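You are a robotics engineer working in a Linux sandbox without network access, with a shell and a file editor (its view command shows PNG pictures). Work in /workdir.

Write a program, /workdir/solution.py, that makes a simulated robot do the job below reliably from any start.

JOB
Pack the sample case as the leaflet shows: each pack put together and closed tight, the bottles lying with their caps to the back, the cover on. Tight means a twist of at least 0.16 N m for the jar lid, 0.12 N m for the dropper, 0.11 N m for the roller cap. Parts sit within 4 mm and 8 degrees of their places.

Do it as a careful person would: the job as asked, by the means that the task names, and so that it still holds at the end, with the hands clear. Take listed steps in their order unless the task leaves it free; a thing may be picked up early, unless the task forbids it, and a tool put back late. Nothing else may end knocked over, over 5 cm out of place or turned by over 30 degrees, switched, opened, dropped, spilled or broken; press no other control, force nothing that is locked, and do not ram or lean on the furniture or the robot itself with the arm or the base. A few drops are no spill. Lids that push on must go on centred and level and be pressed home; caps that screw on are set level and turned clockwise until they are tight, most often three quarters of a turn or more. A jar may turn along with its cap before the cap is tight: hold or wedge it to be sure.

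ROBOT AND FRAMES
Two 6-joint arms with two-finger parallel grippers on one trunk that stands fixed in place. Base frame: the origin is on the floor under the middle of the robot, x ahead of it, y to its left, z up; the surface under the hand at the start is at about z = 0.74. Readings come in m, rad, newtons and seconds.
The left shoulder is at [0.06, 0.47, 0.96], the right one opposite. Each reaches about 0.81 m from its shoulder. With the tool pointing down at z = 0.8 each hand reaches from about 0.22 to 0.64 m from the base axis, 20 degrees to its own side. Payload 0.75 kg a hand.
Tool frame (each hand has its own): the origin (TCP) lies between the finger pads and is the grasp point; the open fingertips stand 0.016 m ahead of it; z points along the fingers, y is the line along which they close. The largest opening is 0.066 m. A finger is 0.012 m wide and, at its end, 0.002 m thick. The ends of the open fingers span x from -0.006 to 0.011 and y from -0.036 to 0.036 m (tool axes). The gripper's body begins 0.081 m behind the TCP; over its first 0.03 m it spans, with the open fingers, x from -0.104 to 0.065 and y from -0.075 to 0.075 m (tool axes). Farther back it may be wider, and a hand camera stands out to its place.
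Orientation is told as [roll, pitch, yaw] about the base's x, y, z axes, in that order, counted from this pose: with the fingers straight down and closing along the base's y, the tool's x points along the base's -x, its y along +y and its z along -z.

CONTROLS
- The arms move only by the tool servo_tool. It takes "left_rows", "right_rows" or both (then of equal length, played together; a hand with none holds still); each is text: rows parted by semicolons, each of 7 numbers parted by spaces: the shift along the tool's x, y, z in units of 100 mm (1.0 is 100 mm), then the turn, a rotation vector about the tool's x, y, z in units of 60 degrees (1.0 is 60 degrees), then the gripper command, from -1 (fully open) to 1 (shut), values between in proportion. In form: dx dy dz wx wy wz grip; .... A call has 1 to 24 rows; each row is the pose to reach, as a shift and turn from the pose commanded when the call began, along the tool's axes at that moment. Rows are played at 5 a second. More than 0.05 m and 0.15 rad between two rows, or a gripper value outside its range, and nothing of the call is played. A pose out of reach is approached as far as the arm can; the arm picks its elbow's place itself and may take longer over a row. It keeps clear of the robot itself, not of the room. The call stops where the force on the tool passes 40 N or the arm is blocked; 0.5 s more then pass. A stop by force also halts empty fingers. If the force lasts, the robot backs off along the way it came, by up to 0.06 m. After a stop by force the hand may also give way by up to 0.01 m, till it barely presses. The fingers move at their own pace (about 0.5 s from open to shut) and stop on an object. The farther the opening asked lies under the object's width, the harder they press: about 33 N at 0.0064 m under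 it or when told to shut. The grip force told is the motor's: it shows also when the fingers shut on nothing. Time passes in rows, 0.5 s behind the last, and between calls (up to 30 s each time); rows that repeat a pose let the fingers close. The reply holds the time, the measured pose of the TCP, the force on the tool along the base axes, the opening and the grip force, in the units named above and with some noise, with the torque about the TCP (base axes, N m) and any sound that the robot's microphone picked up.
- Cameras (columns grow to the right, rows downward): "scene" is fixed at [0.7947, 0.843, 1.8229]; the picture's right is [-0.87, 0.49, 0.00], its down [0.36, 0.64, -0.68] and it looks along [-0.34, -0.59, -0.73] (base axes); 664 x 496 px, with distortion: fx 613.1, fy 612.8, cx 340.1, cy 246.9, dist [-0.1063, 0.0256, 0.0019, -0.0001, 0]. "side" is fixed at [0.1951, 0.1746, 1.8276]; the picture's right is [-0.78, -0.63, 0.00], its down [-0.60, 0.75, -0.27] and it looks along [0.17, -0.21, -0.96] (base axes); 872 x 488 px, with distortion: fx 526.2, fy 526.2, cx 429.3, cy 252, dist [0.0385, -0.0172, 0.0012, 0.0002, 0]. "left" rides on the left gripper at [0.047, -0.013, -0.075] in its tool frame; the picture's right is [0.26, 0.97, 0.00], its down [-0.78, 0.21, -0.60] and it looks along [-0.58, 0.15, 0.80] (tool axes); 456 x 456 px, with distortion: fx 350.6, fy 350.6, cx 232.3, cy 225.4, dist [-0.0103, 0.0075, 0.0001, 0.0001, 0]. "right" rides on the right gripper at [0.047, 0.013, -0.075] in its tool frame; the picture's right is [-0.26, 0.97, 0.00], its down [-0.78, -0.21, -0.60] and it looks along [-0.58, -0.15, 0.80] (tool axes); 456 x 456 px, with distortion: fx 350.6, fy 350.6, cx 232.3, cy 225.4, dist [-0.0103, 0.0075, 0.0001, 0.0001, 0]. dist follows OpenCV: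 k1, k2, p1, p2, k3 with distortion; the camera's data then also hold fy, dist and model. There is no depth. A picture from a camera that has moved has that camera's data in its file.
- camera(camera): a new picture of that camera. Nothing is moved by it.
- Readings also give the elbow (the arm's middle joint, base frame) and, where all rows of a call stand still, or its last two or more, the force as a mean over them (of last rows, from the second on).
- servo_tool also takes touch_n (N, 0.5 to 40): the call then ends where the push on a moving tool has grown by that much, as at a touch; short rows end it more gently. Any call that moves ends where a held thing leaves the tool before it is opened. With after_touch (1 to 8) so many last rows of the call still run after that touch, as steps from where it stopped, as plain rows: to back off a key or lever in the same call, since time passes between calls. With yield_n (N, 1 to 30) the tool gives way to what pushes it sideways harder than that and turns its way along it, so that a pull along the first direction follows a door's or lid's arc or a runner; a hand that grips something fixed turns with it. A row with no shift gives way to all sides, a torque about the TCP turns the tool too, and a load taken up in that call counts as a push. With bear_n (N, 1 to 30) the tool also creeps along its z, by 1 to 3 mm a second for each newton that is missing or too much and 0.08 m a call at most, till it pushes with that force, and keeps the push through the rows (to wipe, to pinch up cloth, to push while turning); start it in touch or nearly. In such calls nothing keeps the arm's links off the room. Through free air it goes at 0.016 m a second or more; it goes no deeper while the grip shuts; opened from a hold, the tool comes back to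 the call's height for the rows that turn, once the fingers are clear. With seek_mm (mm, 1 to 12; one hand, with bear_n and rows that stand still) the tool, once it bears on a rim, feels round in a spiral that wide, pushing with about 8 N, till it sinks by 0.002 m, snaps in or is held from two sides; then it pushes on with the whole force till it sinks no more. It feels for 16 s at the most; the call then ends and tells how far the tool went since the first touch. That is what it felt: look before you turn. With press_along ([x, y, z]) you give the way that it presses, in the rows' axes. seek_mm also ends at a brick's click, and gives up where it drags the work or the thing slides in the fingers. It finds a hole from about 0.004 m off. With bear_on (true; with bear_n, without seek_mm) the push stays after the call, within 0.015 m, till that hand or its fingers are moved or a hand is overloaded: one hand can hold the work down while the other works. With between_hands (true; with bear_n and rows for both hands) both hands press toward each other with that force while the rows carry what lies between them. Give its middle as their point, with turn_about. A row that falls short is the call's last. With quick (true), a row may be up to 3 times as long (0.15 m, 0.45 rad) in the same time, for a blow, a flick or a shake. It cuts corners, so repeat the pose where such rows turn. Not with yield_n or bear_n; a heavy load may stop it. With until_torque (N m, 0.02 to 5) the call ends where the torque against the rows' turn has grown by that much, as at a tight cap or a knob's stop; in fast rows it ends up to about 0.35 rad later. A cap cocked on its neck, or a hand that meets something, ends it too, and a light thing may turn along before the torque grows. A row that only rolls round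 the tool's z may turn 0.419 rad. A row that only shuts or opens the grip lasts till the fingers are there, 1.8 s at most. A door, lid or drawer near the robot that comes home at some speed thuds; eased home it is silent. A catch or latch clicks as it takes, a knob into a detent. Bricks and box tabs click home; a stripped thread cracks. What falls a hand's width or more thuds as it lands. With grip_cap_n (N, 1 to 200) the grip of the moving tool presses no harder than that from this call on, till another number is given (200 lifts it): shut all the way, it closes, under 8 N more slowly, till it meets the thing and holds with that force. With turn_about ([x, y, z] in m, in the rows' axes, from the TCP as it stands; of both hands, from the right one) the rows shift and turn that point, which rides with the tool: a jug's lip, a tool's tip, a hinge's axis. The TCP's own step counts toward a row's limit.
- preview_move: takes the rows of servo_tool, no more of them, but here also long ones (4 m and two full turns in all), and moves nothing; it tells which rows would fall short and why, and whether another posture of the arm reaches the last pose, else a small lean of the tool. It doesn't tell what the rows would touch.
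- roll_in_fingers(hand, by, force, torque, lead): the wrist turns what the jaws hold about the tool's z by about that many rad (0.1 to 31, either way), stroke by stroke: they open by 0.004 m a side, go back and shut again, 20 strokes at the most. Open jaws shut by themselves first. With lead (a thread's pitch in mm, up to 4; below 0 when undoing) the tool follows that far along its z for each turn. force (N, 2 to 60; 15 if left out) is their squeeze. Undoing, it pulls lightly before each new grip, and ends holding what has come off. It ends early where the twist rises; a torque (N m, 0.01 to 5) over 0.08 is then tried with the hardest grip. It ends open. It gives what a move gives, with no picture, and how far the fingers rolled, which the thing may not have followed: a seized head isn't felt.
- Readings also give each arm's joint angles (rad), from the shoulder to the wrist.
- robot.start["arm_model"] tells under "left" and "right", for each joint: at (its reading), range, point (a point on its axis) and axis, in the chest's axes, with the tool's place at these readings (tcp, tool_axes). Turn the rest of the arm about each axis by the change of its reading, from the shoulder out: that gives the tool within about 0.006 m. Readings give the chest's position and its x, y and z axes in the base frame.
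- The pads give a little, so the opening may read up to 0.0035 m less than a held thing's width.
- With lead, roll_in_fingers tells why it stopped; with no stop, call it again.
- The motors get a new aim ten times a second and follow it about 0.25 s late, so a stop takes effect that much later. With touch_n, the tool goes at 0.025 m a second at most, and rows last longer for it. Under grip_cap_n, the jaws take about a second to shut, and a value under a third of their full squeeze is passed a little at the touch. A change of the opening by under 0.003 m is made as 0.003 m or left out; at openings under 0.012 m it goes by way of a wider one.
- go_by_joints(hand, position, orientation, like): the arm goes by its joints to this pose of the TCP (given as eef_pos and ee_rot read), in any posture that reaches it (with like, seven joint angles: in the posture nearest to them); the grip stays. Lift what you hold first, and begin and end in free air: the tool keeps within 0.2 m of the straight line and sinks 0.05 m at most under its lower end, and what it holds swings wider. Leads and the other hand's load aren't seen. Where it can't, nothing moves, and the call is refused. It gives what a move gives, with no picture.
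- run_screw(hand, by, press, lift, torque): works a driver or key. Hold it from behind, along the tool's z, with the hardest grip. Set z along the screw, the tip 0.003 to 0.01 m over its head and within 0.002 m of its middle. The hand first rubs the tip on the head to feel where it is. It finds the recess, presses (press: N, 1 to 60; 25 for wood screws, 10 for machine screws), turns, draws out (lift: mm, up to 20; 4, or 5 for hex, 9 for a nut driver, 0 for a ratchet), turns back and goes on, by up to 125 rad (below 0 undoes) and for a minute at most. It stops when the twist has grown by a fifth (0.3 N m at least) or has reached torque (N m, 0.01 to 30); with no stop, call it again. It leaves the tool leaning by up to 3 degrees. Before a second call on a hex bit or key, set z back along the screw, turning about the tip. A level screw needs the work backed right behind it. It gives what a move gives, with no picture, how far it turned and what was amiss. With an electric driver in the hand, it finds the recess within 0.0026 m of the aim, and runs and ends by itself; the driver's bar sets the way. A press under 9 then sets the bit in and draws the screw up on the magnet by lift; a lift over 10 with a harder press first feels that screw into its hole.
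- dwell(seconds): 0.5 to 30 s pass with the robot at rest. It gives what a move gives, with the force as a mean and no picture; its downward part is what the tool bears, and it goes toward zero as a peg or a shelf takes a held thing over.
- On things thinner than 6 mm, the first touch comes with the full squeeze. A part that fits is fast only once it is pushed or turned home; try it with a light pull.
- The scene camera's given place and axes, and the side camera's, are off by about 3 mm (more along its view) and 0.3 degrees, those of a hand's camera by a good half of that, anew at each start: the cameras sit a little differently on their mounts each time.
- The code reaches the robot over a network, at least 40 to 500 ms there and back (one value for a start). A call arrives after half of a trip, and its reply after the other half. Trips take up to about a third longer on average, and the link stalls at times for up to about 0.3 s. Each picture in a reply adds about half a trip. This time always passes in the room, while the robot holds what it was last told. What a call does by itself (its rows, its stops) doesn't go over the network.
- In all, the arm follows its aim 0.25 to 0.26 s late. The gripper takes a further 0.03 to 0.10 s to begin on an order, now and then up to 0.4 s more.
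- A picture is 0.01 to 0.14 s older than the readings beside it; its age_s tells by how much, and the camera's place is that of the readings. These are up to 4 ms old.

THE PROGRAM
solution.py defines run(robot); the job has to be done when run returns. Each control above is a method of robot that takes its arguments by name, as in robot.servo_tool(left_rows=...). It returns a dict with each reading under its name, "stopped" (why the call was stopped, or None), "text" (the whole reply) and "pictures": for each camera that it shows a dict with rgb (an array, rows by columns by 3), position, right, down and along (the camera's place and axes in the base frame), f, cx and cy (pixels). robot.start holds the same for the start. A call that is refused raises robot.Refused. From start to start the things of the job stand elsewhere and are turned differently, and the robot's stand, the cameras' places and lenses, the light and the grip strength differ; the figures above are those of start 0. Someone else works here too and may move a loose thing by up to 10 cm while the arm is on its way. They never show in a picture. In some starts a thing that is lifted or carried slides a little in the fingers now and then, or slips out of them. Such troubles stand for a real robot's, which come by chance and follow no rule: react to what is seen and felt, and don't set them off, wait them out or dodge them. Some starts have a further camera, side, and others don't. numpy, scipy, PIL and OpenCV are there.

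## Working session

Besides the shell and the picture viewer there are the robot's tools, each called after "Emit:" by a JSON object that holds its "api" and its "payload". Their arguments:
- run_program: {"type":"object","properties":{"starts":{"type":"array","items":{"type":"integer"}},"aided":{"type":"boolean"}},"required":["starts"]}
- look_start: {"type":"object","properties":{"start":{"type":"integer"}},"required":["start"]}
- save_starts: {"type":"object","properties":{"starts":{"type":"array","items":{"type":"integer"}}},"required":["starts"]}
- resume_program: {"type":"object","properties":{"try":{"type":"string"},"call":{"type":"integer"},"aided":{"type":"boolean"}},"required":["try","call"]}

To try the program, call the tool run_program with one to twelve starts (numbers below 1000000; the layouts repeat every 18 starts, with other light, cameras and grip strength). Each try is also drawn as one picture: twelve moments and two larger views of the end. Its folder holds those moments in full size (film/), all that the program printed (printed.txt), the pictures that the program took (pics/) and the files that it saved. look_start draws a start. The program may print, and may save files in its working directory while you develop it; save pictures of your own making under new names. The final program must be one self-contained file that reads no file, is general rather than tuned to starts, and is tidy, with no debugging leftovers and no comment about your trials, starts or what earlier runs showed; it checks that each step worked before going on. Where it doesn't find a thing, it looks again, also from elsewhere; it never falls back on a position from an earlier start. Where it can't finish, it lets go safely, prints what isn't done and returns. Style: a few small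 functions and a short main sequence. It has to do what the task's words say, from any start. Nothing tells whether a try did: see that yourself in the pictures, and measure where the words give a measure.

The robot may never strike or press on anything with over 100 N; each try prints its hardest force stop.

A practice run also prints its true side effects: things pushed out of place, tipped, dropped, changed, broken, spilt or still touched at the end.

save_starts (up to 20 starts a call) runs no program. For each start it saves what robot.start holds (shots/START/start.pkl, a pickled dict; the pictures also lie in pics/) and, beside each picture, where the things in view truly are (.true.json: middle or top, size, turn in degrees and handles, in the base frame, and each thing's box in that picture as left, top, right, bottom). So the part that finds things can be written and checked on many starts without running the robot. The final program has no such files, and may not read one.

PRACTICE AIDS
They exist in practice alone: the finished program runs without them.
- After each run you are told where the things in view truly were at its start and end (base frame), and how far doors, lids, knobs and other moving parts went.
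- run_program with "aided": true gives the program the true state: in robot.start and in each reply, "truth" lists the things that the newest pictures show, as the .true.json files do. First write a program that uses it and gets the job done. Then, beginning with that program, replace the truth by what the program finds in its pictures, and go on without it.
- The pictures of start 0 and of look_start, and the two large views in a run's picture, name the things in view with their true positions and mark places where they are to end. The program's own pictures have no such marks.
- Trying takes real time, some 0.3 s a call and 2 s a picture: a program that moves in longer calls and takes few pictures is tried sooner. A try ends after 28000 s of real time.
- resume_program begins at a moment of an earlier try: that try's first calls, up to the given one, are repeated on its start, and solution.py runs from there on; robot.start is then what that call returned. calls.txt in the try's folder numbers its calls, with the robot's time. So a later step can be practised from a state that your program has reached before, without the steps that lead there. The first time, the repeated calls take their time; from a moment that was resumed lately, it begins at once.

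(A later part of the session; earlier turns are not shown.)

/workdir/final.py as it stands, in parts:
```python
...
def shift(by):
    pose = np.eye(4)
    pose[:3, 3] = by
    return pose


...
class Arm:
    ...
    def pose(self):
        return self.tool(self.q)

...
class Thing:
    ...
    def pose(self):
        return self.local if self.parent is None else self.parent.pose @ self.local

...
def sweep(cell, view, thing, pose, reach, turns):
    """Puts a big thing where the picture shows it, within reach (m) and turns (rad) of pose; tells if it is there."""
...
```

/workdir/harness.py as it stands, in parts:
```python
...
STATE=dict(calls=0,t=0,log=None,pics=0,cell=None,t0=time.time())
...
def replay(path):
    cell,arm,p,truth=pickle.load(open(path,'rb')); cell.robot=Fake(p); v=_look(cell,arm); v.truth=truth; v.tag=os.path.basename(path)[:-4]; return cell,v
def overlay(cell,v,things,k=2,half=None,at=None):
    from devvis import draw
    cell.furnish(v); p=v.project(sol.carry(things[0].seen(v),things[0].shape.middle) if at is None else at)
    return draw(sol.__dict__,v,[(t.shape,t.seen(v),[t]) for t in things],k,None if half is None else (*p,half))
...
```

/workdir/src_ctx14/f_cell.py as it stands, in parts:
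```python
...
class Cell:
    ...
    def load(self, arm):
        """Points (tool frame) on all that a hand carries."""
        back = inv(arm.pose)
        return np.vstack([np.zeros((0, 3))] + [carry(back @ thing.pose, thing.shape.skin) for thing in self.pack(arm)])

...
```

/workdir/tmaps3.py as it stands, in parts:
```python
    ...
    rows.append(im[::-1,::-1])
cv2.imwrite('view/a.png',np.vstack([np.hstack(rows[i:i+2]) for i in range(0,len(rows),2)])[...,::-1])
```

View /workdir/runs/059_start225/pics/000_scene.png

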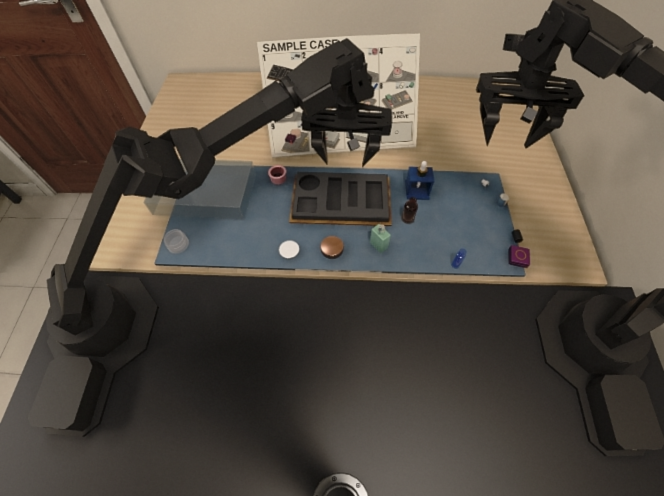

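Emit:
{"api": "run_program", "payload": {"starts": [250,251,252,253,254,255,256,257,258,259,260], "aided": true}}

```text
start 250: the program ran to its end; ended at 2315 s after 1310 calls; force stops 0; side effects: none; picture: runs/060_start250/film.png
truly, at the start (base frame, m): cream jar middle [0.362, 0.406, 0.766], turned -111.0 degrees; inner cup middle [0.309, 0.302, 0.764], turned -155.0 degrees; jar liner middle [0.362, 0.192, 0.754], turned -90.0 degrees; dropper bottle middle [0.475, -0.445, 0.788], turned -9.0 degrees; roller bottle middle [0.377, -0.394, 0.781], turned -18.0 degrees; perfume bottle middle [0.461, -0.357, 0.791], turned -139.0 degrees; powder compact middle [0.321, -0.129, 0.759], turned -180.0 degrees; case cover middle [0.528, 0.352, 0.787], turned 110.0 degrees; jar lid middle [0.354, 0.071, 0.758], turned -111.0 degrees; dropper middle [0.537, -0.23, 0.809], turned -90.0 degrees; roller insert middle [0.345, -0.307, 0.757], turned 145.0 degrees; roller cap middle [0.542, -0.409, 0.76], turned 28.0 degrees; perfume cap middle [0.571, -0.348, 0.763], turned 107.0 degrees; kitting board middle [0.452, -0.03, 0.745], turned -90.0 degrees; sample case middle [0.497, -0.03, 0.763], turned -90.0 degrees; dropper hanger middle [0.537, -0.23, 0.782], turned -90.0 degrees
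truly, at the end (base frame, m): cream jar middle [0.529, 0.052, 0.778], turned -138.0 degrees; inner cup middle [0.529, 0.052, 0.781], turned 60.0 degrees; jar liner middle [0.528, 0.052, 0.793], turned -142.0 degrees; dropper bottle middle [0.481, -0.013, 0.778], turned 90.0 degrees; roller bottle middle [0.488, -0.061, 0.777], turned 90.0 degrees; perfume bottle middle [0.494, -0.115, 0.776], turned -90.0 degrees; powder compact middle [0.458, 0.051, 0.776], turned 180.0 degrees; case cover middle [0.495, -0.032, 0.793], turned 90.0 degrees; jar lid middle [0.529, 0.052, 0.793], turned -65.0 degrees; dropper middle [0.5, -0.013, 0.778], turned 90.0 degrees; roller cap middle [0.522, -0.061, 0.777], turned -90.0 degrees; perfume cap middle [0.526, -0.115, 0.776], turned -90.0 degrees; dropper hanger middle [0.537, -0.23, 0.782], turned -90.0 degrees
Setback: the jar is not where it was.

start 251: the program ran to its end; ended at 2263 s after 1358 calls; force stops 0; side effects: none; picture: runs/060_start251/film.png
truly, at the start (base frame, m): cream jar middle [0.383, 0.446, 0.766], turned 160.0 degrees; inner cup middle [0.424, 0.318, 0.764], turned -45.0 degrees; jar liner middle [0.417, -0.068, 0.754], turned -4.0 degrees; dropper bottle middle [0.4, -0.002, 0.788], turned -38.0 degrees; roller bottle middle [0.597, -0.282, 0.781], turned -104.0 degrees; perfume bottle middle [0.432, -0.265, 0.791], turned 100.0 degrees; powder compact middle [0.404, 0.066, 0.759], turned -16.0 degrees; case cover middle [0.557, 0.31, 0.787], turned -90.0 degrees; jar lid middle [0.37, 0.182, 0.758], turned 126.0 degrees; dropper middle [0.587, -0.18, 0.809], turned -90.0 degrees; roller insert middle [0.397, -0.209, 0.757], turned 116.0 degrees; roller cap middle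 [0.516, -0.207, 0.76], turned -39.0 degrees; perfume cap middle [0.36, -0.074, 0.763], turned -52.0 degrees; kitting board middle [0.502, 0.02, 0.745], turned -90.0 degrees; sample case middle [0.547, 0.02, 0.763], turned -90.0 degrees; dropper hanger middle [0.587, -0.18, 0.782], turned -90.0 degrees
truly, at the end (base frame, m): cream jar middle [0.577, 0.106, 0.778], turned 163.0 degrees; inner cup middle [0.577, 0.106, 0.781], turned -6.0 degrees; jar liner middle [0.577, 0.106, 0.793], turned -120.0 degrees; dropper bottle middle [0.531, 0.039, 0.779], turned 91.0 degrees; roller bottle middle [0.538, -0.008, 0.777], turned 91.0 degrees; perfume bottle middle [0.546, -0.062, 0.776], turned 93.0 degrees; powder compact middle [0.505, 0.105, 0.776], turned 2.0 degrees; case cover middle [0.545, 0.022, 0.793], turned -88.0 degrees; jar lid middle [0.577, 0.106, 0.793], turned 25.0 degrees; dropper middle [0.55, 0.039, 0.779], turned -89.0 degrees; roller insert middle [0.571, -0.007, 0.777], turned 91.0 degrees; roller cap middle [0.572, -0.007, 0.777], turned -89.0 degrees; perfume cap middle [0.578, -0.06, 0.776], turned -87.0 degrees

start 252: the program ran to its end; ended at 2600 s after 1512 calls; force stops 0; side effects: none; picture: runs/060_start252/film.png
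truly, at the start (base frame, m): cream jar middle [0.368, 0.353, 0.766], turned -46.0 degrees; inner cup middle [0.39, 0.081, 0.764], turned 134.0 degrees; jar liner middle [0.412, 0.242, 0.754], turned -90.0 degrees; dropper bottle middle [0.37, -0.296, 0.788], turned -54.0 degrees; roller bottle middle [0.395, -0.395, 0.781], turned 110.0 degrees; perfume bottle middle [0.583, -0.396, 0.791], turned -65.0 degrees; powder compact middle [0.402, -0.164, 0.759], turned 66.0 degrees; case cover middle [0.557, 0.31, 0.787], turned -90.0 degrees; jar lid middle [0.407, 0.16, 0.758], turned -90.0 degrees; dropper middle [0.587, -0.18, 0.809], turned -90.0 degrees; roller insert middle [0.484, -0.187, 0.757], turned -180.0 degrees; roller cap middle [0.463, -0.253, 0.76], turned 151.0 degrees; perfume cap middle [0.582, -0.296, 0.763], turned 171.0 degrees; kitting board middle [0.502, 0.02, 0.745], turned -90.0 degrees; sample case middle [0.547, 0.02, 0.763], turned -90.0 degrees; dropper hanger middle [0.587, -0.18, 0.782], turned -90.0 degrees
truly, at the end (base frame, m): cream jar middle [0.586, 0.101, 0.778], turned 64.0 degrees; inner cup middle [0.586, 0.101, 0.781], turned 161.0 degrees; jar liner middle [0.587, 0.101, 0.793], turned -99.0 degrees; dropper bottle middle [0.543, 0.034, 0.778], turned -85.0 degrees; roller bottle middle [0.548, -0.015, 0.777], turned 91.0 degrees; perfume bottle middle [0.555, -0.066, 0.776], turned -88.0 degrees; powder compact middle [0.518, 0.097, 0.784], turned 14.0 degrees; case cover middle [0.557, 0.015, 0.793], turned -88.0 degrees; jar lid middle [0.586, 0.101, 0.793], turned 159.0 degrees; dropper middle [0.562, 0.036, 0.778], turned -85.0 degrees; roller insert middle [0.581, -0.013, 0.777], turned 92.0 degrees; roller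 cap middle [0.582, -0.013, 0.777], turned -88.0 degrees; perfume cap middle [0.588, -0.065, 0.776], turned 92.0 degrees
Setback: the cover did not go into its seat.
Setback: the cover does not seem to be in its seat.

start 253: the program ran to its end; ended at 2284 s after 1336 calls; force stops 0; side effects: none; picture: runs/060_start253/film.png
truly, at the start (base frame, m): cream jar middle [0.358, 0.328, 0.766], turned -90.0 degrees; inner cup middle [0.433, 0.33, 0.764], turned -121.0 degrees; jar liner middle [0.393, 0.237, 0.754], turned 29.0 degrees; dropper bottle middle [0.355, -0.383, 0.788], turned 110.0 degrees; roller bottle middle [0.377, -0.212, 0.781], turned 15.0 degrees; perfume bottle middle [0.521, -0.471, 0.752], turned 23.0 degrees; powder compact middle [0.413, 0.006, 0.759], turned 146.0 degrees; case cover middle [0.557, 0.31, 0.787], turned -90.0 degrees; jar lid middle [0.407, 0.16, 0.758], turned -90.0 degrees; dropper middle [0.587, -0.18, 0.809], turned -90.0 degrees; roller insert middle [0.531, -0.216, 0.757], turned 80.0 degrees; roller cap middle [0.402, -0.099, 0.76], turned 71.0 degrees; perfume cap middle [0.356, -0.32, 0.763], turned 159.0 degrees; kitting board middle [0.502, 0.02, 0.745], turned -90.0 degrees; sample case middle [0.547, 0.02, 0.763], turned -90.0 degrees; dropper hanger middle [0.587, -0.18, 0.782], turned -90.0 degrees
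truly, at the end (base frame, m): cream jar middle [0.579, 0.102, 0.778], turned -89.0 degrees; inner cup middle [0.579, 0.103, 0.781], turned -128.0 degrees; jar liner middle [0.579, 0.103, 0.793], turned -24.0 degrees; dropper bottle middle [0.531, 0.035, 0.779], turned -89.0 degrees; roller bottle middle [0.538, -0.009, 0.777], turned 90.0 degrees; perfume bottle middle [0.544, -0.064, 0.776], turned 91.0 degrees; powder compact middle [0.507, 0.103, 0.776], turned -180.0 degrees; case cover middle [0.546, 0.019, 0.793], turned -89.0 degrees; jar lid middle [0.579, 0.102, 0.793], turned 161.0 degrees; dropper middle [0.55, 0.036, 0.779], turned -89.0 degrees; roller insert middle [0.572, -0.009, 0.777], turned 91.0 degrees; roller cap middle [0.572, -0.009, 0.777], turned -89.0 degrees; perfume cap middle [0.576, -0.064, 0.776], turned 91.0 degrees
Setback: the perfume cap is not where it was.

start 254: the program ran to its end; ended at 2335 s after 1373 calls; force stops 0; side effects: none; picture: runs/060_start254/film.png
truly, at the start (base frame, m): cream jar middle [0.343, 0.441, 0.766], turned 61.0 degrees; inner cup middle [0.306, 0.34, 0.764], turned 89.0 degrees; jar liner middle [0.314, 0.247, 0.754], turned -156.0 degrees; dropper bottle middle [0.31, 0.111, 0.788], turned -94.0 degrees; roller bottle middle [0.547, -0.301, 0.781], turned 158.0 degrees; perfume bottle middle [0.313, -0.29, 0.791], turned 10.0 degrees; powder compact middle [0.354, -0.376, 0.759], turned -154.0 degrees; case cover middle [0.507, 0.31, 0.787], turned -90.0 degrees; jar lid middle [0.345, 0.034, 0.758], turned 89.0 degrees; dropper middle [0.537, -0.18, 0.809], turned -90.0 degrees; roller insert middle [0.563, -0.349, 0.757], turned 24.0 degrees; roller cap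 middle [0.56, -0.262, 0.76], turned 128.0 degrees; perfume cap middle [0.442, -0.31, 0.763], turned 61.0 degrees; kitting board middle [0.452, 0.02, 0.745], turned -90.0 degrees; sample case middle [0.497, 0.02, 0.763], turned -90.0 degrees; dropper hanger middle [0.537, -0.18, 0.782], turned -90.0 degrees
truly, at the end (base frame, m): cream jar middle [0.529, 0.102, 0.778], turned -12.0 degrees; inner cup middle [0.529, 0.103, 0.781], turned 53.0 degrees; jar liner middle [0.528, 0.102, 0.793], turned -38.0 degrees; dropper bottle middle [0.479, 0.037, 0.779], turned -89.0 degrees; roller bottle middle [0.487, -0.01, 0.777], turned -90.0 degrees; perfume bottle middle [0.494, -0.065, 0.776], turned 91.0 degrees; powder compact middle [0.456, 0.102, 0.776], turned -90.0 degrees; case cover middle [0.494, 0.017, 0.793], turned 91.0 degrees; jar lid middle [0.529, 0.102, 0.793], turned 114.0 degrees; dropper middle [0.499, 0.038, 0.779], turned -89.0 degrees; roller insert middle [0.52, -0.01, 0.777], turned -90.0 degrees; roller cap middle [0.521, -0.01, 0.777], turned -89.0 degrees; perfume cap middle [0.527, -0.064, 0.776], turned -89.0 degrees; dropper hanger middle [0.537, -0.18, 0.782], turned -90.0 degrees
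Setback: the lid is not where it was.

start 255: the program ran to its end; ended at 2146 s after 1235 calls; force stops 0; side effects: none; picture: runs/060_start255/film.png
truly, at the start (base frame, m): cream jar middle [0.373, 0.456, 0.766], turned 72.0 degrees; inner cup middle [0.316, 0.32, 0.764], turned -117.0 degrees; jar liner middle [0.362, 0.242, 0.754], turned -90.0 degrees; dropper bottle middle [0.396, -0.22, 0.788], turned -113.0 degrees; roller bottle middle [0.549, -0.358, 0.781], turned 69.0 degrees; perfume bottle middle [0.329, -0.065, 0.791], turned 6.0 degrees; powder compact middle [0.379, -0.341, 0.759], turned 10.0 degrees; case cover middle [0.56, 0.394, 0.787], turned 74.0 degrees; jar lid middle [0.342, 0.109, 0.758], turned -85.0 degrees; dropper middle [0.537, -0.18, 0.809], turned -90.0 degrees; roller insert middle [0.358, 0.013, 0.757], turned -37.0 degrees; roller cap middle [0.335, -0.21, 0.76], turned -115.0 degrees; perfume cap middle [0.452, -0.385, 0.763], turned -23.0 degrees; kitting board middle [0.452, 0.02, 0.745], turned -90.0 degrees; sample case middle [0.497, 0.02, 0.763], turned -90.0 degrees; dropper hanger middle [0.537, -0.18, 0.782], turned -90.0 degrees
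truly, at the end (base frame, m): cream jar middle [0.527, 0.104, 0.778], turned 163.0 degrees; inner cup middle [0.527, 0.104, 0.781], turned 38.0 degrees; jar liner middle [0.527, 0.104, 0.793], turned 116.0 degrees; dropper bottle middle [0.479, 0.037, 0.779], turned 91.0 degrees; roller bottle middle [0.486, -0.009, 0.777], turned -90.0 degrees; perfume bottle middle [0.493, -0.065, 0.776], turned -89.0 degrees; powder compact middle [0.455, 0.103, 0.776], turned 1.0 degrees; case cover middle [0.494, 0.018, 0.793], turned 91.0 degrees; jar lid middle [0.527, 0.104, 0.793], turned -49.0 degrees; dropper middle [0.498, 0.037, 0.779], turned 91.0 degrees; roller insert middle [0.519, -0.009, 0.777], turned 90.0 degrees; roller cap middle [0.52, -0.009, 0.777], turned -90.0 degrees; perfume cap middle [0.525, -0.064, 0.776], turned -89.0 degrees; dropper hanger middle [0.537, -0.18, 0.782], turned -90.0 degrees

start 256: the program ran to its end; ended at 2523 s after 1379 calls; force stops 0; side effects: none; picture: runs/060_start256/film.png
truly, at the start (base frame, m): cream jar middle [0.388, 0.393, 0.766], turned 148.0 degrees; inner cup middle [0.362, 0.12, 0.764], turned 73.0 degrees; jar liner middle [0.441, 0.465, 0.752], turned 93.0 degrees; dropper bottle middle [0.35, -0.093, 0.788], turned -27.0 degrees; roller bottle middle [0.509, -0.187, 0.781], turned 54.0 degrees; perfume bottle middle [0.369, -0.264, 0.791], turned 145.0 degrees; powder compact middle [0.49, -0.327, 0.759], turned 110.0 degrees; case cover middle [0.557, 0.31, 0.787], turned -90.0 degrees; jar lid middle [0.409, 0.009, 0.758], turned 23.0 degrees; dropper middle [0.587, -0.18, 0.809], turned -90.0 degrees; roller insert middle [0.549, -0.389, 0.757], turned -165.0 degrees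; roller cap middle [0.362, -0.348, 0.76], turned 46.0 degrees; perfume cap middle [0.45, -0.225, 0.763], turned -45.0 degrees; dropper hanger middle [0.587, -0.18, 0.782], turned -90.0 degrees; kitting board middle [0.502, 0.02, 0.745], turned -90.0 degrees; sample case middle [0.547, 0.02, 0.763], turned -90.0 degrees
truly, at the end (base frame, m): cream jar middle [0.578, 0.1, 0.778], turned -103.0 degrees; inner cup middle [0.579, 0.1, 0.781], turned -130.0 degrees; jar liner middle [0.579, 0.1, 0.793], turned 41.0 degrees; dropper bottle middle [0.529, 0.035, 0.779], turned 88.0 degrees; roller bottle middle [0.535, -0.011, 0.777], turned 89.0 degrees; perfume bottle middle [0.541, -0.067, 0.776], turned 90.0 degrees; powder compact middle [0.505, 0.101, 0.776], turned 0.0 degrees; case cover middle [0.544, 0.016, 0.793], turned -90.0 degrees; jar lid middle [0.578, 0.1, 0.793], turned 62.0 degrees; dropper middle [0.549, 0.034, 0.779], turned -92.0 degrees; roller insert middle [0.568, -0.012, 0.777], turned -91.0 degrees; roller cap middle [0.569, -0.012, 0.777], turned 86.0 degrees; perfume cap middle [0.574, -0.067, 0.776], turned -90.0 degrees
Setback: the jar is not where it was.

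start 257: the program ran to its end; ended at 107 s after 44 calls; force stops 0; side effects: none; picture: runs/060_start257/film.png
truly, at the start (base frame, m): cream jar middle [0.368, 0.344, 0.766], turned -170.0 degrees; inner cup middle [0.428, 0.255, 0.764], turned -171.0 degrees; jar liner middle [0.367, 0.133, 0.754], turned 52.0 degrees; dropper bottle middle [0.386, -0.468, 0.788], turned -90.0 degrees; roller bottle middle [0.644, -0.332, 0.781], turned -39.0 degrees; perfume bottle middle [0.577, -0.344, 0.791], turned 136.0 degrees; powder compact middle [0.367, -0.3, 0.759], turned 37.0 degrees; case cover middle [0.557, 0.26, 0.787], turned -90.0 degrees; jar lid middle [0.413, 0.042, 0.758], turned 53.0 degrees; dropper middle [0.587, -0.23, 0.809], turned -90.0 degrees; roller insert middle [0.412, -0.147, 0.757], turned -70.0 degrees; roller cap middle [0.593, -0.427, 0.76], turned 80.0 degrees; perfume cap middle [0.378, -0.22, 0.763], turned -114.0 degrees; kitting board middle [0.502, -0.03, 0.745], turned -90.0 degrees; sample case middle [0.547, -0.03, 0.763], turned -90.0 degrees; dropper hanger middle [0.587, -0.23, 0.782], turned -90.0 degrees
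truly, at the end (base frame, m): cream jar middle [0.368, 0.344, 0.766], turned -170.0 degrees; inner cup middle [0.428, 0.255, 0.764], turned -171.0 degrees; jar liner middle [0.367, 0.133, 0.754], turned 52.0 degrees; dropper bottle middle [0.386, -0.468, 0.788], turned -90.0 degrees; roller bottle middle [0.644, -0.332, 0.781], turned -39.0 degrees; perfume bottle middle [0.577, -0.344, 0.791], turned 136.0 degrees; powder compact middle [0.367, -0.3, 0.759], turned 37.0 degrees; case cover middle [0.557, 0.26, 0.787], turned -90.0 degrees; jar lid middle [0.413, 0.042, 0.758], turned 53.0 degrees; dropper middle [0.587, -0.23, 0.809], turned -90.0 degrees; roller insert middle [0.412, -0.147, 0.757], turned -70.0 degrees; roller cap middle [0.593, -0.427, 0.76], turned 80.0 degrees; perfume cap middle [0.378, -0.22, 0.763], turned -114.0 degrees
Setback: found no case.
Setback: found no case.
Stopped: found no case. Not done: put_in (jar), put_in (cup), put_in (liner), put_in (lid), screw_tight (lid), put_in (dropper), screw_tight (dropper), put_in (dropper bottle), put_in (insert), press_home (insert), put_in (roller cap), screw_tight (roller cap), put_in (roller bottle), put_in (perfume cap), press_home (perfume cap), put_in (perfume bottle), put_in (compact), put_in (cover)

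start 258: the program ran to its end; ended at 2441 s after 1285 calls; force stops 0; side effects: none; picture: runs/060_start258/film.png
truly, at the start (base frame, m): cream jar middle [0.379, 0.449, 0.766], turned 50.0 degrees; inner cup middle [0.409, 0.349, 0.764], turned 12.0 degrees; jar liner middle [0.366, 0.238, 0.754], turned -62.0 degrees; dropper bottle middle [0.474, -0.387, 0.788], turned 159.0 degrees; roller bottle middle [0.579, -0.236, 0.781], turned -135.0 degrees; perfume bottle middle [0.516, -0.331, 0.791], turned -42.0 degrees; powder compact middle [0.386, 0.115, 0.759], turned 152.0 degrees; case cover middle [0.557, 0.31, 0.787], turned -90.0 degrees; jar lid middle [0.417, 0.021, 0.758], turned 177.0 degrees; dropper middle [0.587, -0.18, 0.809], turned -90.0 degrees; roller insert middle [0.354, -0.275, 0.757], turned -130.0 degrees; roller cap middle [0.391, -0.12, 0.76], turned -24.0 degrees; perfume cap middle [0.549, -0.408, 0.763], turned 95.0 degrees; kitting board middle [0.502, 0.02, 0.745], turned -90.0 degrees; sample case middle [0.547, 0.02, 0.763], turned -90.0 degrees
truly, at the end (base frame, m): cream jar middle [0.578, 0.105, 0.778], turned -178.0 degrees; inner cup middle [0.578, 0.105, 0.781], turned -21.0 degrees; dropper bottle middle [0.53, 0.036, 0.779], turned -89.0 degrees; roller bottle middle [0.538, -0.008, 0.777], turned -89.0 degrees; perfume bottle middle [0.545, -0.063, 0.776], turned -89.0 degrees; powder compact middle [0.507, 0.104, 0.776], turned -89.0 degrees; case cover middle [0.546, 0.021, 0.793], turned -89.0 degrees; jar lid middle [0.578, 0.105, 0.793], turned -150.0 degrees; dropper middle [0.55, 0.037, 0.779], turned -89.0 degrees; roller insert middle [0.571, -0.008, 0.777], turned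 -90.0 degrees; roller cap middle [0.572, -0.008, 0.777], turned -94.0 degrees; perfume cap middle [0.578, -0.062, 0.776], turned -89.0 degrees

start 259: the program ran to its end; ended at 2806 s after 1320 calls; force stops 0; side effects: none; picture: runs/060_start259/film.png
truly, at the start (base frame, m): cream jar middle [0.363, 0.4, 0.766], turned 170.0 degrees; inner cup middle [0.37, 0.288, 0.764], turned -104.0 degrees; jar liner middle [0.319, 0.042, 0.754], turned -170.0 degrees; dropper bottle middle [0.343, -0.531, 0.756], turned -177.0 degrees; roller bottle middle [0.519, -0.382, 0.781], turned -131.0 degrees; perfume bottle middle [0.5, -0.451, 0.791], turned 108.0 degrees; powder compact middle [0.396, -0.352, 0.759], turned 47.0 degrees; case cover middle [0.507, 0.26, 0.787], turned -90.0 degrees; jar lid middle [0.363, -0.108, 0.758], turned -10.0 degrees; dropper middle [0.537, -0.23, 0.809], turned -90.0 degrees; roller insert middle [0.429, -0.199, 0.757], turned -128.0 degrees; roller cap middle [0.406, -0.428, 0.76], turned 96.0 degrees; perfume cap middle [0.462, -0.349, 0.763], turned -74.0 degrees; dropper hanger middle [0.537, -0.23, 0.782], turned -90.0 degrees; kitting board middle [0.452, -0.03, 0.745], turned -90.0 degrees; sample case middle [0.497, -0.03, 0.763], turned -90.0 degrees
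truly, at the end (base frame, m): cream jar middle [0.528, 0.049, 0.778], turned 178.0 degrees; inner cup middle [0.529, 0.049, 0.781], turned 143.0 degrees; dropper bottle middle [0.479, -0.019, 0.778], turned 1.0 degrees; roller bottle middle [0.486, -0.063, 0.777], turned 90.0 degrees; perfume bottle middle [0.492, -0.118, 0.776], turned 90.0 degrees; powder compact middle [0.456, 0.048, 0.776], turned 0.0 degrees; case cover middle [0.494, -0.036, 0.793], turned -90.0 degrees; jar lid middle [0.528, 0.049, 0.793], turned -90.0 degrees; dropper middle [0.498, -0.019, 0.778], turned 90.0 degrees; roller insert middle [0.519, -0.063, 0.777], turned -89.0 degrees; roller cap middle [0.52, -0.063, 0.777], turned 91.0 degrees; perfume cap middle [0.525, -0.118, 0.776], turned -90.0 degrees; dropper hanger middle [0.537, -0.23, 0.782], turned -90.0 degrees
Setback: the jar slipped out of the left hand.

start 260: the program ran to its end; ended at 2080 s after 1292 calls; force stops 0; side effects: none; picture: runs/060_start260/film.png
truly, at the start (base frame, m): cream jar middle [0.348, 0.396, 0.766], turned 55.0 degrees; inner cup middle [0.344, 0.299, 0.764], turned 87.0 degrees; jar liner middle [0.362, 0.192, 0.754], turned -90.0 degrees; dropper bottle middle [0.377, -0.347, 0.788], turned -91.0 degrees; roller bottle middle [0.421, -0.355, 0.781], turned -147.0 degrees; perfume bottle middle [0.56, -0.368, 0.791], turned -138.0 degrees; powder compact middle [0.361, -0.034, 0.759], turned -109.0 degrees; case cover middle [0.486, 0.295, 0.787], turned -87.0 degrees; jar lid middle [0.328, -0.117, 0.758], turned -40.0 degrees; dropper middle [0.537, -0.23, 0.809], turned -90.0 degrees; roller insert middle [0.379, -0.458, 0.757], turned 92.0 degrees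; roller cap middle [0.549, -0.428, 0.76], turned 54.0 degrees; perfume cap middle [0.331, -0.384, 0.763], turned 105.0 degrees; kitting board middle [0.452, -0.03, 0.745], turned -90.0 degrees; sample case middle [0.497, -0.03, 0.763], turned -90.0 degrees; dropper hanger middle [0.537, -0.23, 0.782], turned -90.0 degrees
truly, at the end (base frame, m): cream jar middle [0.53, 0.051, 0.778], turned -4.0 degrees; inner cup middle [0.53, 0.051, 0.781], turned 5.0 degrees; jar liner middle [0.531, 0.051, 0.793], turned -148.0 degrees; dropper bottle middle [0.483, -0.015, 0.779], turned -90.0 degrees; roller bottle middle [0.489, -0.061, 0.777], turned -92.0 degrees; perfume bottle middle [0.495, -0.116, 0.776], turned -90.0 degrees; powder compact middle [0.458, 0.051, 0.776], turned -179.0 degrees; case cover middle [0.496, -0.033, 0.793], turned -90.0 degrees; jar lid middle [0.53, 0.051, 0.793], turned -68.0 degrees; dropper middle [0.503, -0.015, 0.779], turned -90.0 degrees; roller insert middle [0.523, -0.061, 0.777], turned 90.0 degrees; roller cap middle [0.523, -0.061, 0.777], turned -90.0 degrees; perfume cap middle [0.528, -0.116, 0.776], turned -90.0 degrees; dropper hanger middle [0.537, -0.23, 0.782], turned -90.0 degrees
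Setback: the perfume cap is not where it was.
```

```bash
cd /workdir; head -30 runs/060_start257/log.txt | cut -c1-170; ls runs/060_start257/pics | tr '\n' ' '; cat runs/060_start257/pics/000_scene.json | tr -d '\n ' | cut -c1-300
```

```text
[6 10s cpu2]   adjust ('board', [1.0, -0.4, -0.0, 0.0, 0.0, 0.3], 0.57) [470]
[6 10s cpu4]   adjust ('case', [1.1, -0.1, -0.0, 0.0, -0.0, 0.1], 0.67) [451]
[6 10s cpu5]   adjust ('leaflet', [1.5, -0.9, -0.0, -0.0, -0.0, -0.5], 0.3) [168]
[10 23s cpu6]   adjust ('case', [1.1, -0.1, -0.0, 0.0, -0.0, 0.1], 0.68) [452]
[10 23s cpu7]   adjust ('leaflet', [1.5, -0.8, -0.0, -0.0, -0.0, -0.5], 0.31) [167]
[14 33s cpu8]   adjust ('case', [1.1, -0.1, -0.0, 0.0, -0.0, 0.1], 0.67) [451]
[14 33s cpu9]   adjust ('leaflet', [1.5, -0.8, -0.0, -0.0, -0.0, -0.5], 0.3) [169]
[14 33s cpu9] TROUBLE found no case
[20 44s cpu11]   adjust ('case', [1.1, -0.1, -0.0, 0.0, -0.0, 0.1], 0.66) [448]
[20 44s cpu12]   adjust ('leaflet', [1.5, -0.9, -0.0, -0.0, -0.0, -0.4], 0.31) [166]
[24 56s cpu13]   adjust ('case', [1.1, -0.1, -0.0, 0.0, -0.0, 0.1], 0.66) [452]
[24 56s cpu14]   adjust ('leaflet', [1.3, -0.9, -0.0, -0.0, -0.0, -0.4], 0.3) [167]
[28 66s cpu16]   adjust ('case', [1.1, -0.1, -0.0, 0.0, -0.0, 0.1], 0.67) [452]
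[28 66s cpu17]   adjust ('leaflet', [1.5, -0.8, -0.0, -0.0, -0.0, -0.5], 0.3) [168]
[28 66s cpu17] TROUBLE found no case
[34 77s cpu18]   adjust ('case', [1.1, -0.1, -0.0, 0.0, -0.0, 0.1], 0.67) [452]
[34 77s cpu19]   adjust ('leaflet', [1.5, -0.9, -0.0, -0.0, -0.0, -0.4], 0.3) [168]
[38 89s cpu21]   adjust ('case', [1.1, -0.1, -0.0, 0.0, -0.0, 0.1], 0.67) [452]
[38 89s cpu22]   adjust ('leaflet', [1.3, -1.0, -0.0, -0.0, -0.0, -0.4], 0.3) [168]
[42 98s cpu23]   adjust ('case', [1.1, -0.1, -0.0, 0.0, -0.0, 0.1], 0.66) [452]
[42 98s cpu24]   adjust ('leaflet', [1.4, -0.8, -0.0, -0.0, -0.0, -0.4], 0.31) [167]
[42 98s cpu24] CRASH Trouble found no case | find_case:37 < persist:130 < get_ready:138 < run:173
[44 106s cpu24] END left: [('put_in', 'jar'), ('put_in', 'cup'), ('put_in', 'liner'), ('put_in', 'lid'), ('screw_tight', 'lid'), ('put_in', 'dropper'), ('screw_tight', 'd
000_left.json 000_left.png 000_right.json 000_right.png 000_scene.json 000_scene.png 000_side.json 000_side.png 007_scene.json 007_scene.png 013_scene.json 013_scene.png 018_scene.json 018_scene.png 025_scene.json 025_scene.png 031_scene.json 031_scene.png 036_scene.json 036_scene.png 043_scene.json 043_scene.png 049_scene.json 049_scene.png 054_scene.json 054_scene.png {"position":[0.9676,0.1094,1.6914],"right":[-0.2453,0.9694,0.0],"down":[0.7774,0.1967,-0.5975],"along":[-0.5792,-0.1466,-0.8019],"f":532.6,"cx":340.1,"cy":246.9,"fy":532.2,"dist":[-0.1063,0.0256,0.0019,-0.0001,0],"model":"radial","age_s":0.085}
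```

```bash
cd /workdir; grep -n "== \|TROUBLE" runs/060_start252/log.txt | tail -12 | cut -c1-150
```

```text
927:[828 1512s cpu225] == put_in_roller_cap
951:[881 1589s cpu227] == screw_tight_roller_cap
967:[974 1718s cpu234] == put_in_roller_bottle
1016:[1039 1842s cpu244] == put_in_perfume_cap
1039:[1087 1922s cpu248] == press_home_perfume_cap
1045:[1099 1939s cpu248] == put_in_perfume_bottle
1088:[1190 2089s cpu256] == put_in_compact
1127:[1270 2226s cpu264] == put_in_cover
1155:[1394 2384s cpu270] TROUBLE the cover did not go into its seat
1156:[1397 2388s cpu270] == put_in_cover
1214:[1452 2473s cpu280] TROUBLE the cover does not seem to be in its seat
1215:[1454 2478s cpu280] == put_in_cover
```

```bash
cd /workdir; python3 - <<'EOF'
import harness as H,numpy as np,cv2
import sol
from sol import *
H.STATE['quiet']=1
cell,v=H.replay('runs/060_start257/looks/0010.pkl')
l=cell['leaflet']
print(sweep(cell, v, l, cell['board'].pose @ shift(X * 0.25), 0.18, 15 * DEG))
l.put(l.last)
print(l.pose[:3,3])
cv2.imwrite('view/a.png',H.overlay(cell,v,[l,cell['board']],1.5)[...,::-1])
EOF
grep -h "adjust ('leaflet'" runs/0[56]*/log.txt | awk '{print $(NF-1),$NF}' | tr -d ')[]' | awk '{printf "%.1f\n", ($1-0.1)*sqrt($2)}' | sort -n | uniq -c | head -20 | tr '\n' ';'
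```

```text
False
[ 0.67449447 -0.1014011   0.7499793 ]
      6 2.6;      3 2.7;      1 4.7;      1 5.0;      1 5.4;      1 5.5;      1 6.4;      1 6.7;      2 7.1;      1 7.2;      1 7.3;      1 7.5;      1 7.6;      3 7.7;      4 7.8;      1 8.0;      1 8.2;      2 8.3;      3 8.4;      1 8.5;
```

View /workdir/view/a.png

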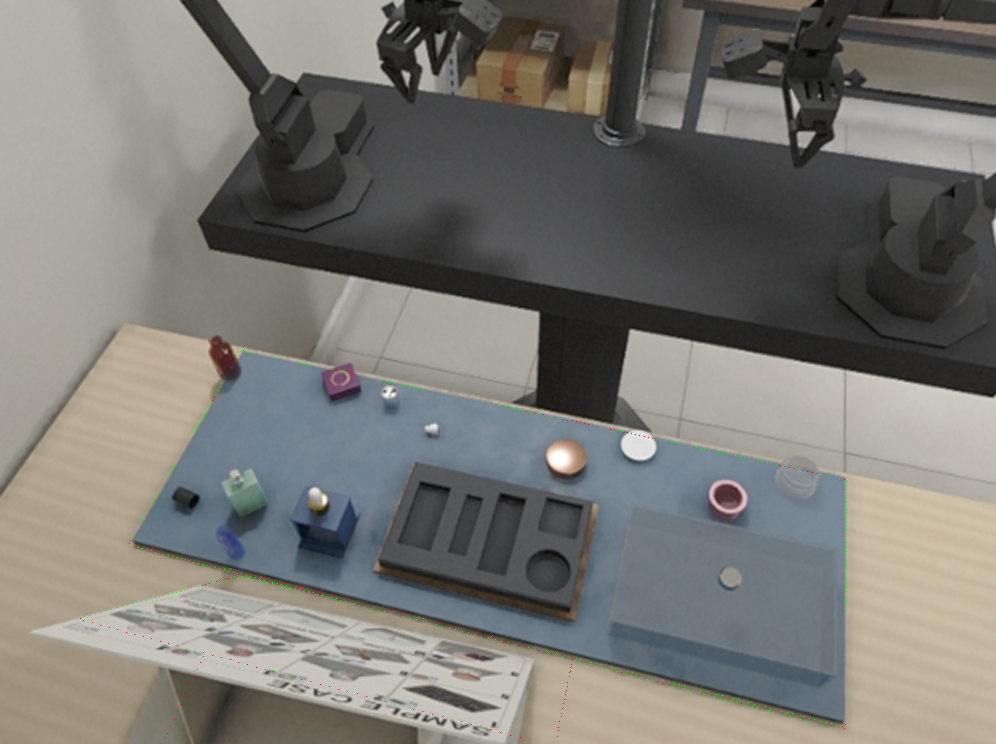

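```bash
cd /workdir; sed -n 1,68p src/f_cell.py; grep -n "def wary" -B1 -A14 src/f_cell.py; sed -n 15,45p src/e_things.py | cut -c1-200; python3 - <<'EOF'
import harness as H,numpy as np,pickle,glob
from sol import *
out=[]
for f in sorted(glob.glob('runs/*/cp_*surveyed.pkl')):
    try: cell=pickle.load(open(f,'rb'))[0]
    except Exception as e: continue
    if 'leaflet' in cell.things and cell['leaflet'].known:
        T=inv(cell['board'].pose)@cell['leaflet'].pose; out.append((int(f.split('start')[1].split('/')[0])%18,*T[:2,3]*1000,np.degrees(np.arctan2(T[1,0],T[0,0]))))
out=np.array(out)
for k in range(18): r=out[out[:,0]==k]; print(k,len(r),r[:,1:].mean(0).round(0) if len(r) else '',np.ptp(r[:,1:],axis=0).round(0) if len(r) else '',end=' | ')
EOF
```

```text
# ---------------------------------------------------------------- the work cell

class Cell:
    """Both arms, what is known of the things, and moves that keep clear of them."""

    def __init__(self, robot):
        self.robot = robot
        self.left, self.right = self.arms = Arm(self, 'left', 1), Arm(self, 'right', -1)
        self.things = {name: Thing(name, shape) for name, shape in SHAPES.items()}
        self.room, self.heard = [], ''
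        self.random = np.random.default_rng(0)

    def __getitem__(self, name):
        return self.things[name]

    def call(self, control, **arguments):
        try:
            reply = getattr(self.robot, control)(**arguments)
        except self.robot.Refused as refusal:
            raise Trouble(f'{control} was refused: {refusal}')
        if 'time_s' in reply:
            self.heard += ''.join(line for line in reply['text'].splitlines() if line.startswith('heard'))
            for arm in self.arms:
                arm.read(reply)
        return reply

    def other(self, arm):
        return self.right if arm is self.left else self.left

    def known(self):
        return [thing for thing in self.things.values() if thing.known]

    def loose(self):
        """The things that rest by themselves and that anybody may move."""
        return [thing for thing in self.known() if thing.parent is None and thing.name not in ('board', 'leaflet')]

    def held(self, arm):
        return next((thing for thing in self.known() if thing.parent is arm), None)

    def check_holds(self):
        """Raises Trouble if a hand no longer has its thing."""
        for arm, other in self.arms, self.arms[::-1]:
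            if (thing := self.held(arm)) and not arm.holding:
                thing.put(thing.pose, other) if other.holding and not self.held(other) else thing.lose()
                raise Trouble(f'the {thing.name} slipped out of the {arm.name} hand')

    def pack(self, root):
        """Everything that a hand carries, or a thing with all that is on it."""
        return [thing for thing in self.known() if thing.root is root]

    def on(self, thing):
        """A thing with all that is on it."""
        return [part for part in self.things.values() if thing.bears(part)]

    def look(self, arm=None):
        """A picture from a hand's camera, or else from the scene camera."""
        self.call('dwell', seconds=0.5)
        self.check_holds()
        name = arm.name if arm else 'scene'
        view = View(self.call('camera', camera=name)['pictures'][name])
        view.arm, view.hands = arm, {hand: (hand.pose, hand.opening) for hand in self.arms}
        if arm:
            view.q, view.rest = arm.q, inv(arm.shoulder @ links(arm.q)[2] @ CAMERA[arm.side]) @ view.told
            view.pose = arm.pose @ CAMERA[arm.side] @ view.rest @ screw(arm.errors[12:])
        self.furnish(view)
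        return view
113-    @contextmanager
114:    def wary(self, height):
115-        """Keeps the arms out of the room over the table up to this height, where there may be things not yet seen."""
116-        self.room.append((UNKNOWN, shift(Z * (BOARD_TOP + height))))
117-        try:
118-            yield
119-        finally:
120-            self.room.pop()
121-
122-    def travel(self, arm, goal, margin=20 * MM, alone=True):
123-        """Takes the arm to these joint angles on a free way, which may begin and end close to things."""
124-        if alone:
125-            self.park(self.other(arm))
126-        start, load, obstacles = arm.goal, self.load(arm), self.obstacles(arm)
127-        ends = [(arm.tool(q)[:3, 3], self.clearance(arm, [q], load=load, obstacles=obstacles)) for q in (start, goal)]
128-
                         rectangle(108, 35.5, FOAM_TOP, 0, 18), rectangle(82.5, 22.8, FOAM_TOP, 0, -29),
                         rectangle(90, 42.4, FOAM_TOP, 0, -83)]),
    'board': Shape(block(320, 880, -10, 0), step=6),
    'leaflet': Shape(np.vstack([rectangle(2, 420, -2), rectangle(2, 420, 259, x=150)]), block(182, 418, -10, -7, x=99), step=8),
    'hanger': Shape(block(64, 60, 0, 3), block(44, 3, 3, 61.5, y=28), block(44, 3, 3, 61.5, y=-28),
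                    block(48, 60, 61.5, 64.5), step=3),
    'jar': Shape(lathe((26.2, 0), (26.2, 22)), lathe((23.8, 22), (23.8, 32)), marks=[ring(21.6, 32), ring(21.7, 4.8)],
                 clear=True),
    'cup': Shape(lathe((20, 0), (20.4, 27)), lathe((24, 27), (24, 28)), marks=[ring(18.5, 28)]),
    'liner': Shape(lathe((15, 0), (17, 6.5)), lathe((23.6, 6.5), (23.6, 8))),
    'lid': Shape(lathe((26.5, 0), (26.5, 17)), marks=[ring(24.3, 0)]),
    'dropper bottle': Shape(lathe((16.2, 0), (16.2, 52.5), (13.7, 58.2), (8.8, 61.8)), lathe((8.8, 61.8), (8.8, 76))),
    'dropper': Shape(lathe((2, -52), (3.5, -44), (3.5, 0)), lathe((11.5, 0), (11.5, 17)), lathe((6.7, 17), *dome(6.7, 42))),
    'roller bottle': Shape(lathe((8.8, 0), (9.9, 1.2), (9.9, 50.3), (8.2, 52)), lathe((7.4, 52), (7.4, 63))),
    'insert': Shape(lathe((5.2, 0), (5.4, 8)), lathe((7.5, 8), (7.5, 16)), lathe(*dome(4.5, 20)), step=1),
    'roller cap': Shape(lathe((10, 0), (10, 26.4)), marks=[ring(8.3, 0)]),
    'perfume bottle': Shape(block(23, 39.4, 0.2, 59.8), lathe((8.3, 59.8), (8.3, 71)), lathe((5.6, 71), (5.6, 82))),
    'perfume cap': Shape(lathe((11.3, 0), (11.3, 27)), marks=[ring(8.3, 0)]),
    'compact': Shape(block(45.2, 45.2, 0, 18), marks=[ring(10.9, 18), ring(13.1, 18)]),
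    'cover': Shape(block(248, 152, 0, 56), lathe((11.7, 56), (11.7, 74.3)), clear=True, step=4),
}
HANGING = shift(Z * 64.5 * MM)
TABLE = Shape(block(900, 1300, -300, -10, x=285), block(3000, 200, -300, 1000, y=-750), step=500)
STAND = Shape(block(430, 1210, 760, 835, x=-30), *(np.vstack([ring(radius, z, 60, y, 12) for z in (835, top)])
                                                   for y in (470, -470) for radius, top in ((110, 855), (80, 1020))), step=500)
UNKNOWN = Shape(block(900, 1400, -120, 0, x=640), step=500)


class Thing:
    """Something with a shape and a pose, which is given in the frame of its parent: a hand, a thing or the room."""

0 2 [186.   3.   1.] [2. 0. 0.] | 1 4 [224. -70.   9.] [4. 3. 0.] | 2 4 [214. -45.   0.] [1. 4. 1.] | 3 6 [207. -57.  -3.] [3. 7. 1.] | 4 5 [206.  94.   3.] [6. 6. 1.] | 5 3 [ 187. -121.    2.] [2. 8. 0.] | 6 4 [224.  27.   3.] [8. 3. 1.] | 7 4 [204. 111.  -5.] [2. 5. 1.] | 8 3 [207. -24.  -4.] [4. 3. 1.] | 9 3 [226.  -3.   8.] [4. 2. 0.] | 10 4 [186.  36.  -1.] [2. 3. 1.] | 11 3 [184. 118.  -1.] [1. 5. 1.] | 12 4 [206.  -1.   4.] [ 5. 11.  2.] | 13 3 [208. -53.  -3.] [8. 8. 2.] | 14 4 [207.  31.  -0.] [4. 3. 1.] | 15 5 [218. -16.  -7.] [3. 3. 1.] | 16 3 [198. -40.   6.] [7. 2. 1.] | 17 4 [213.  92.  -4.] [8. 5. 2.] | 
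```

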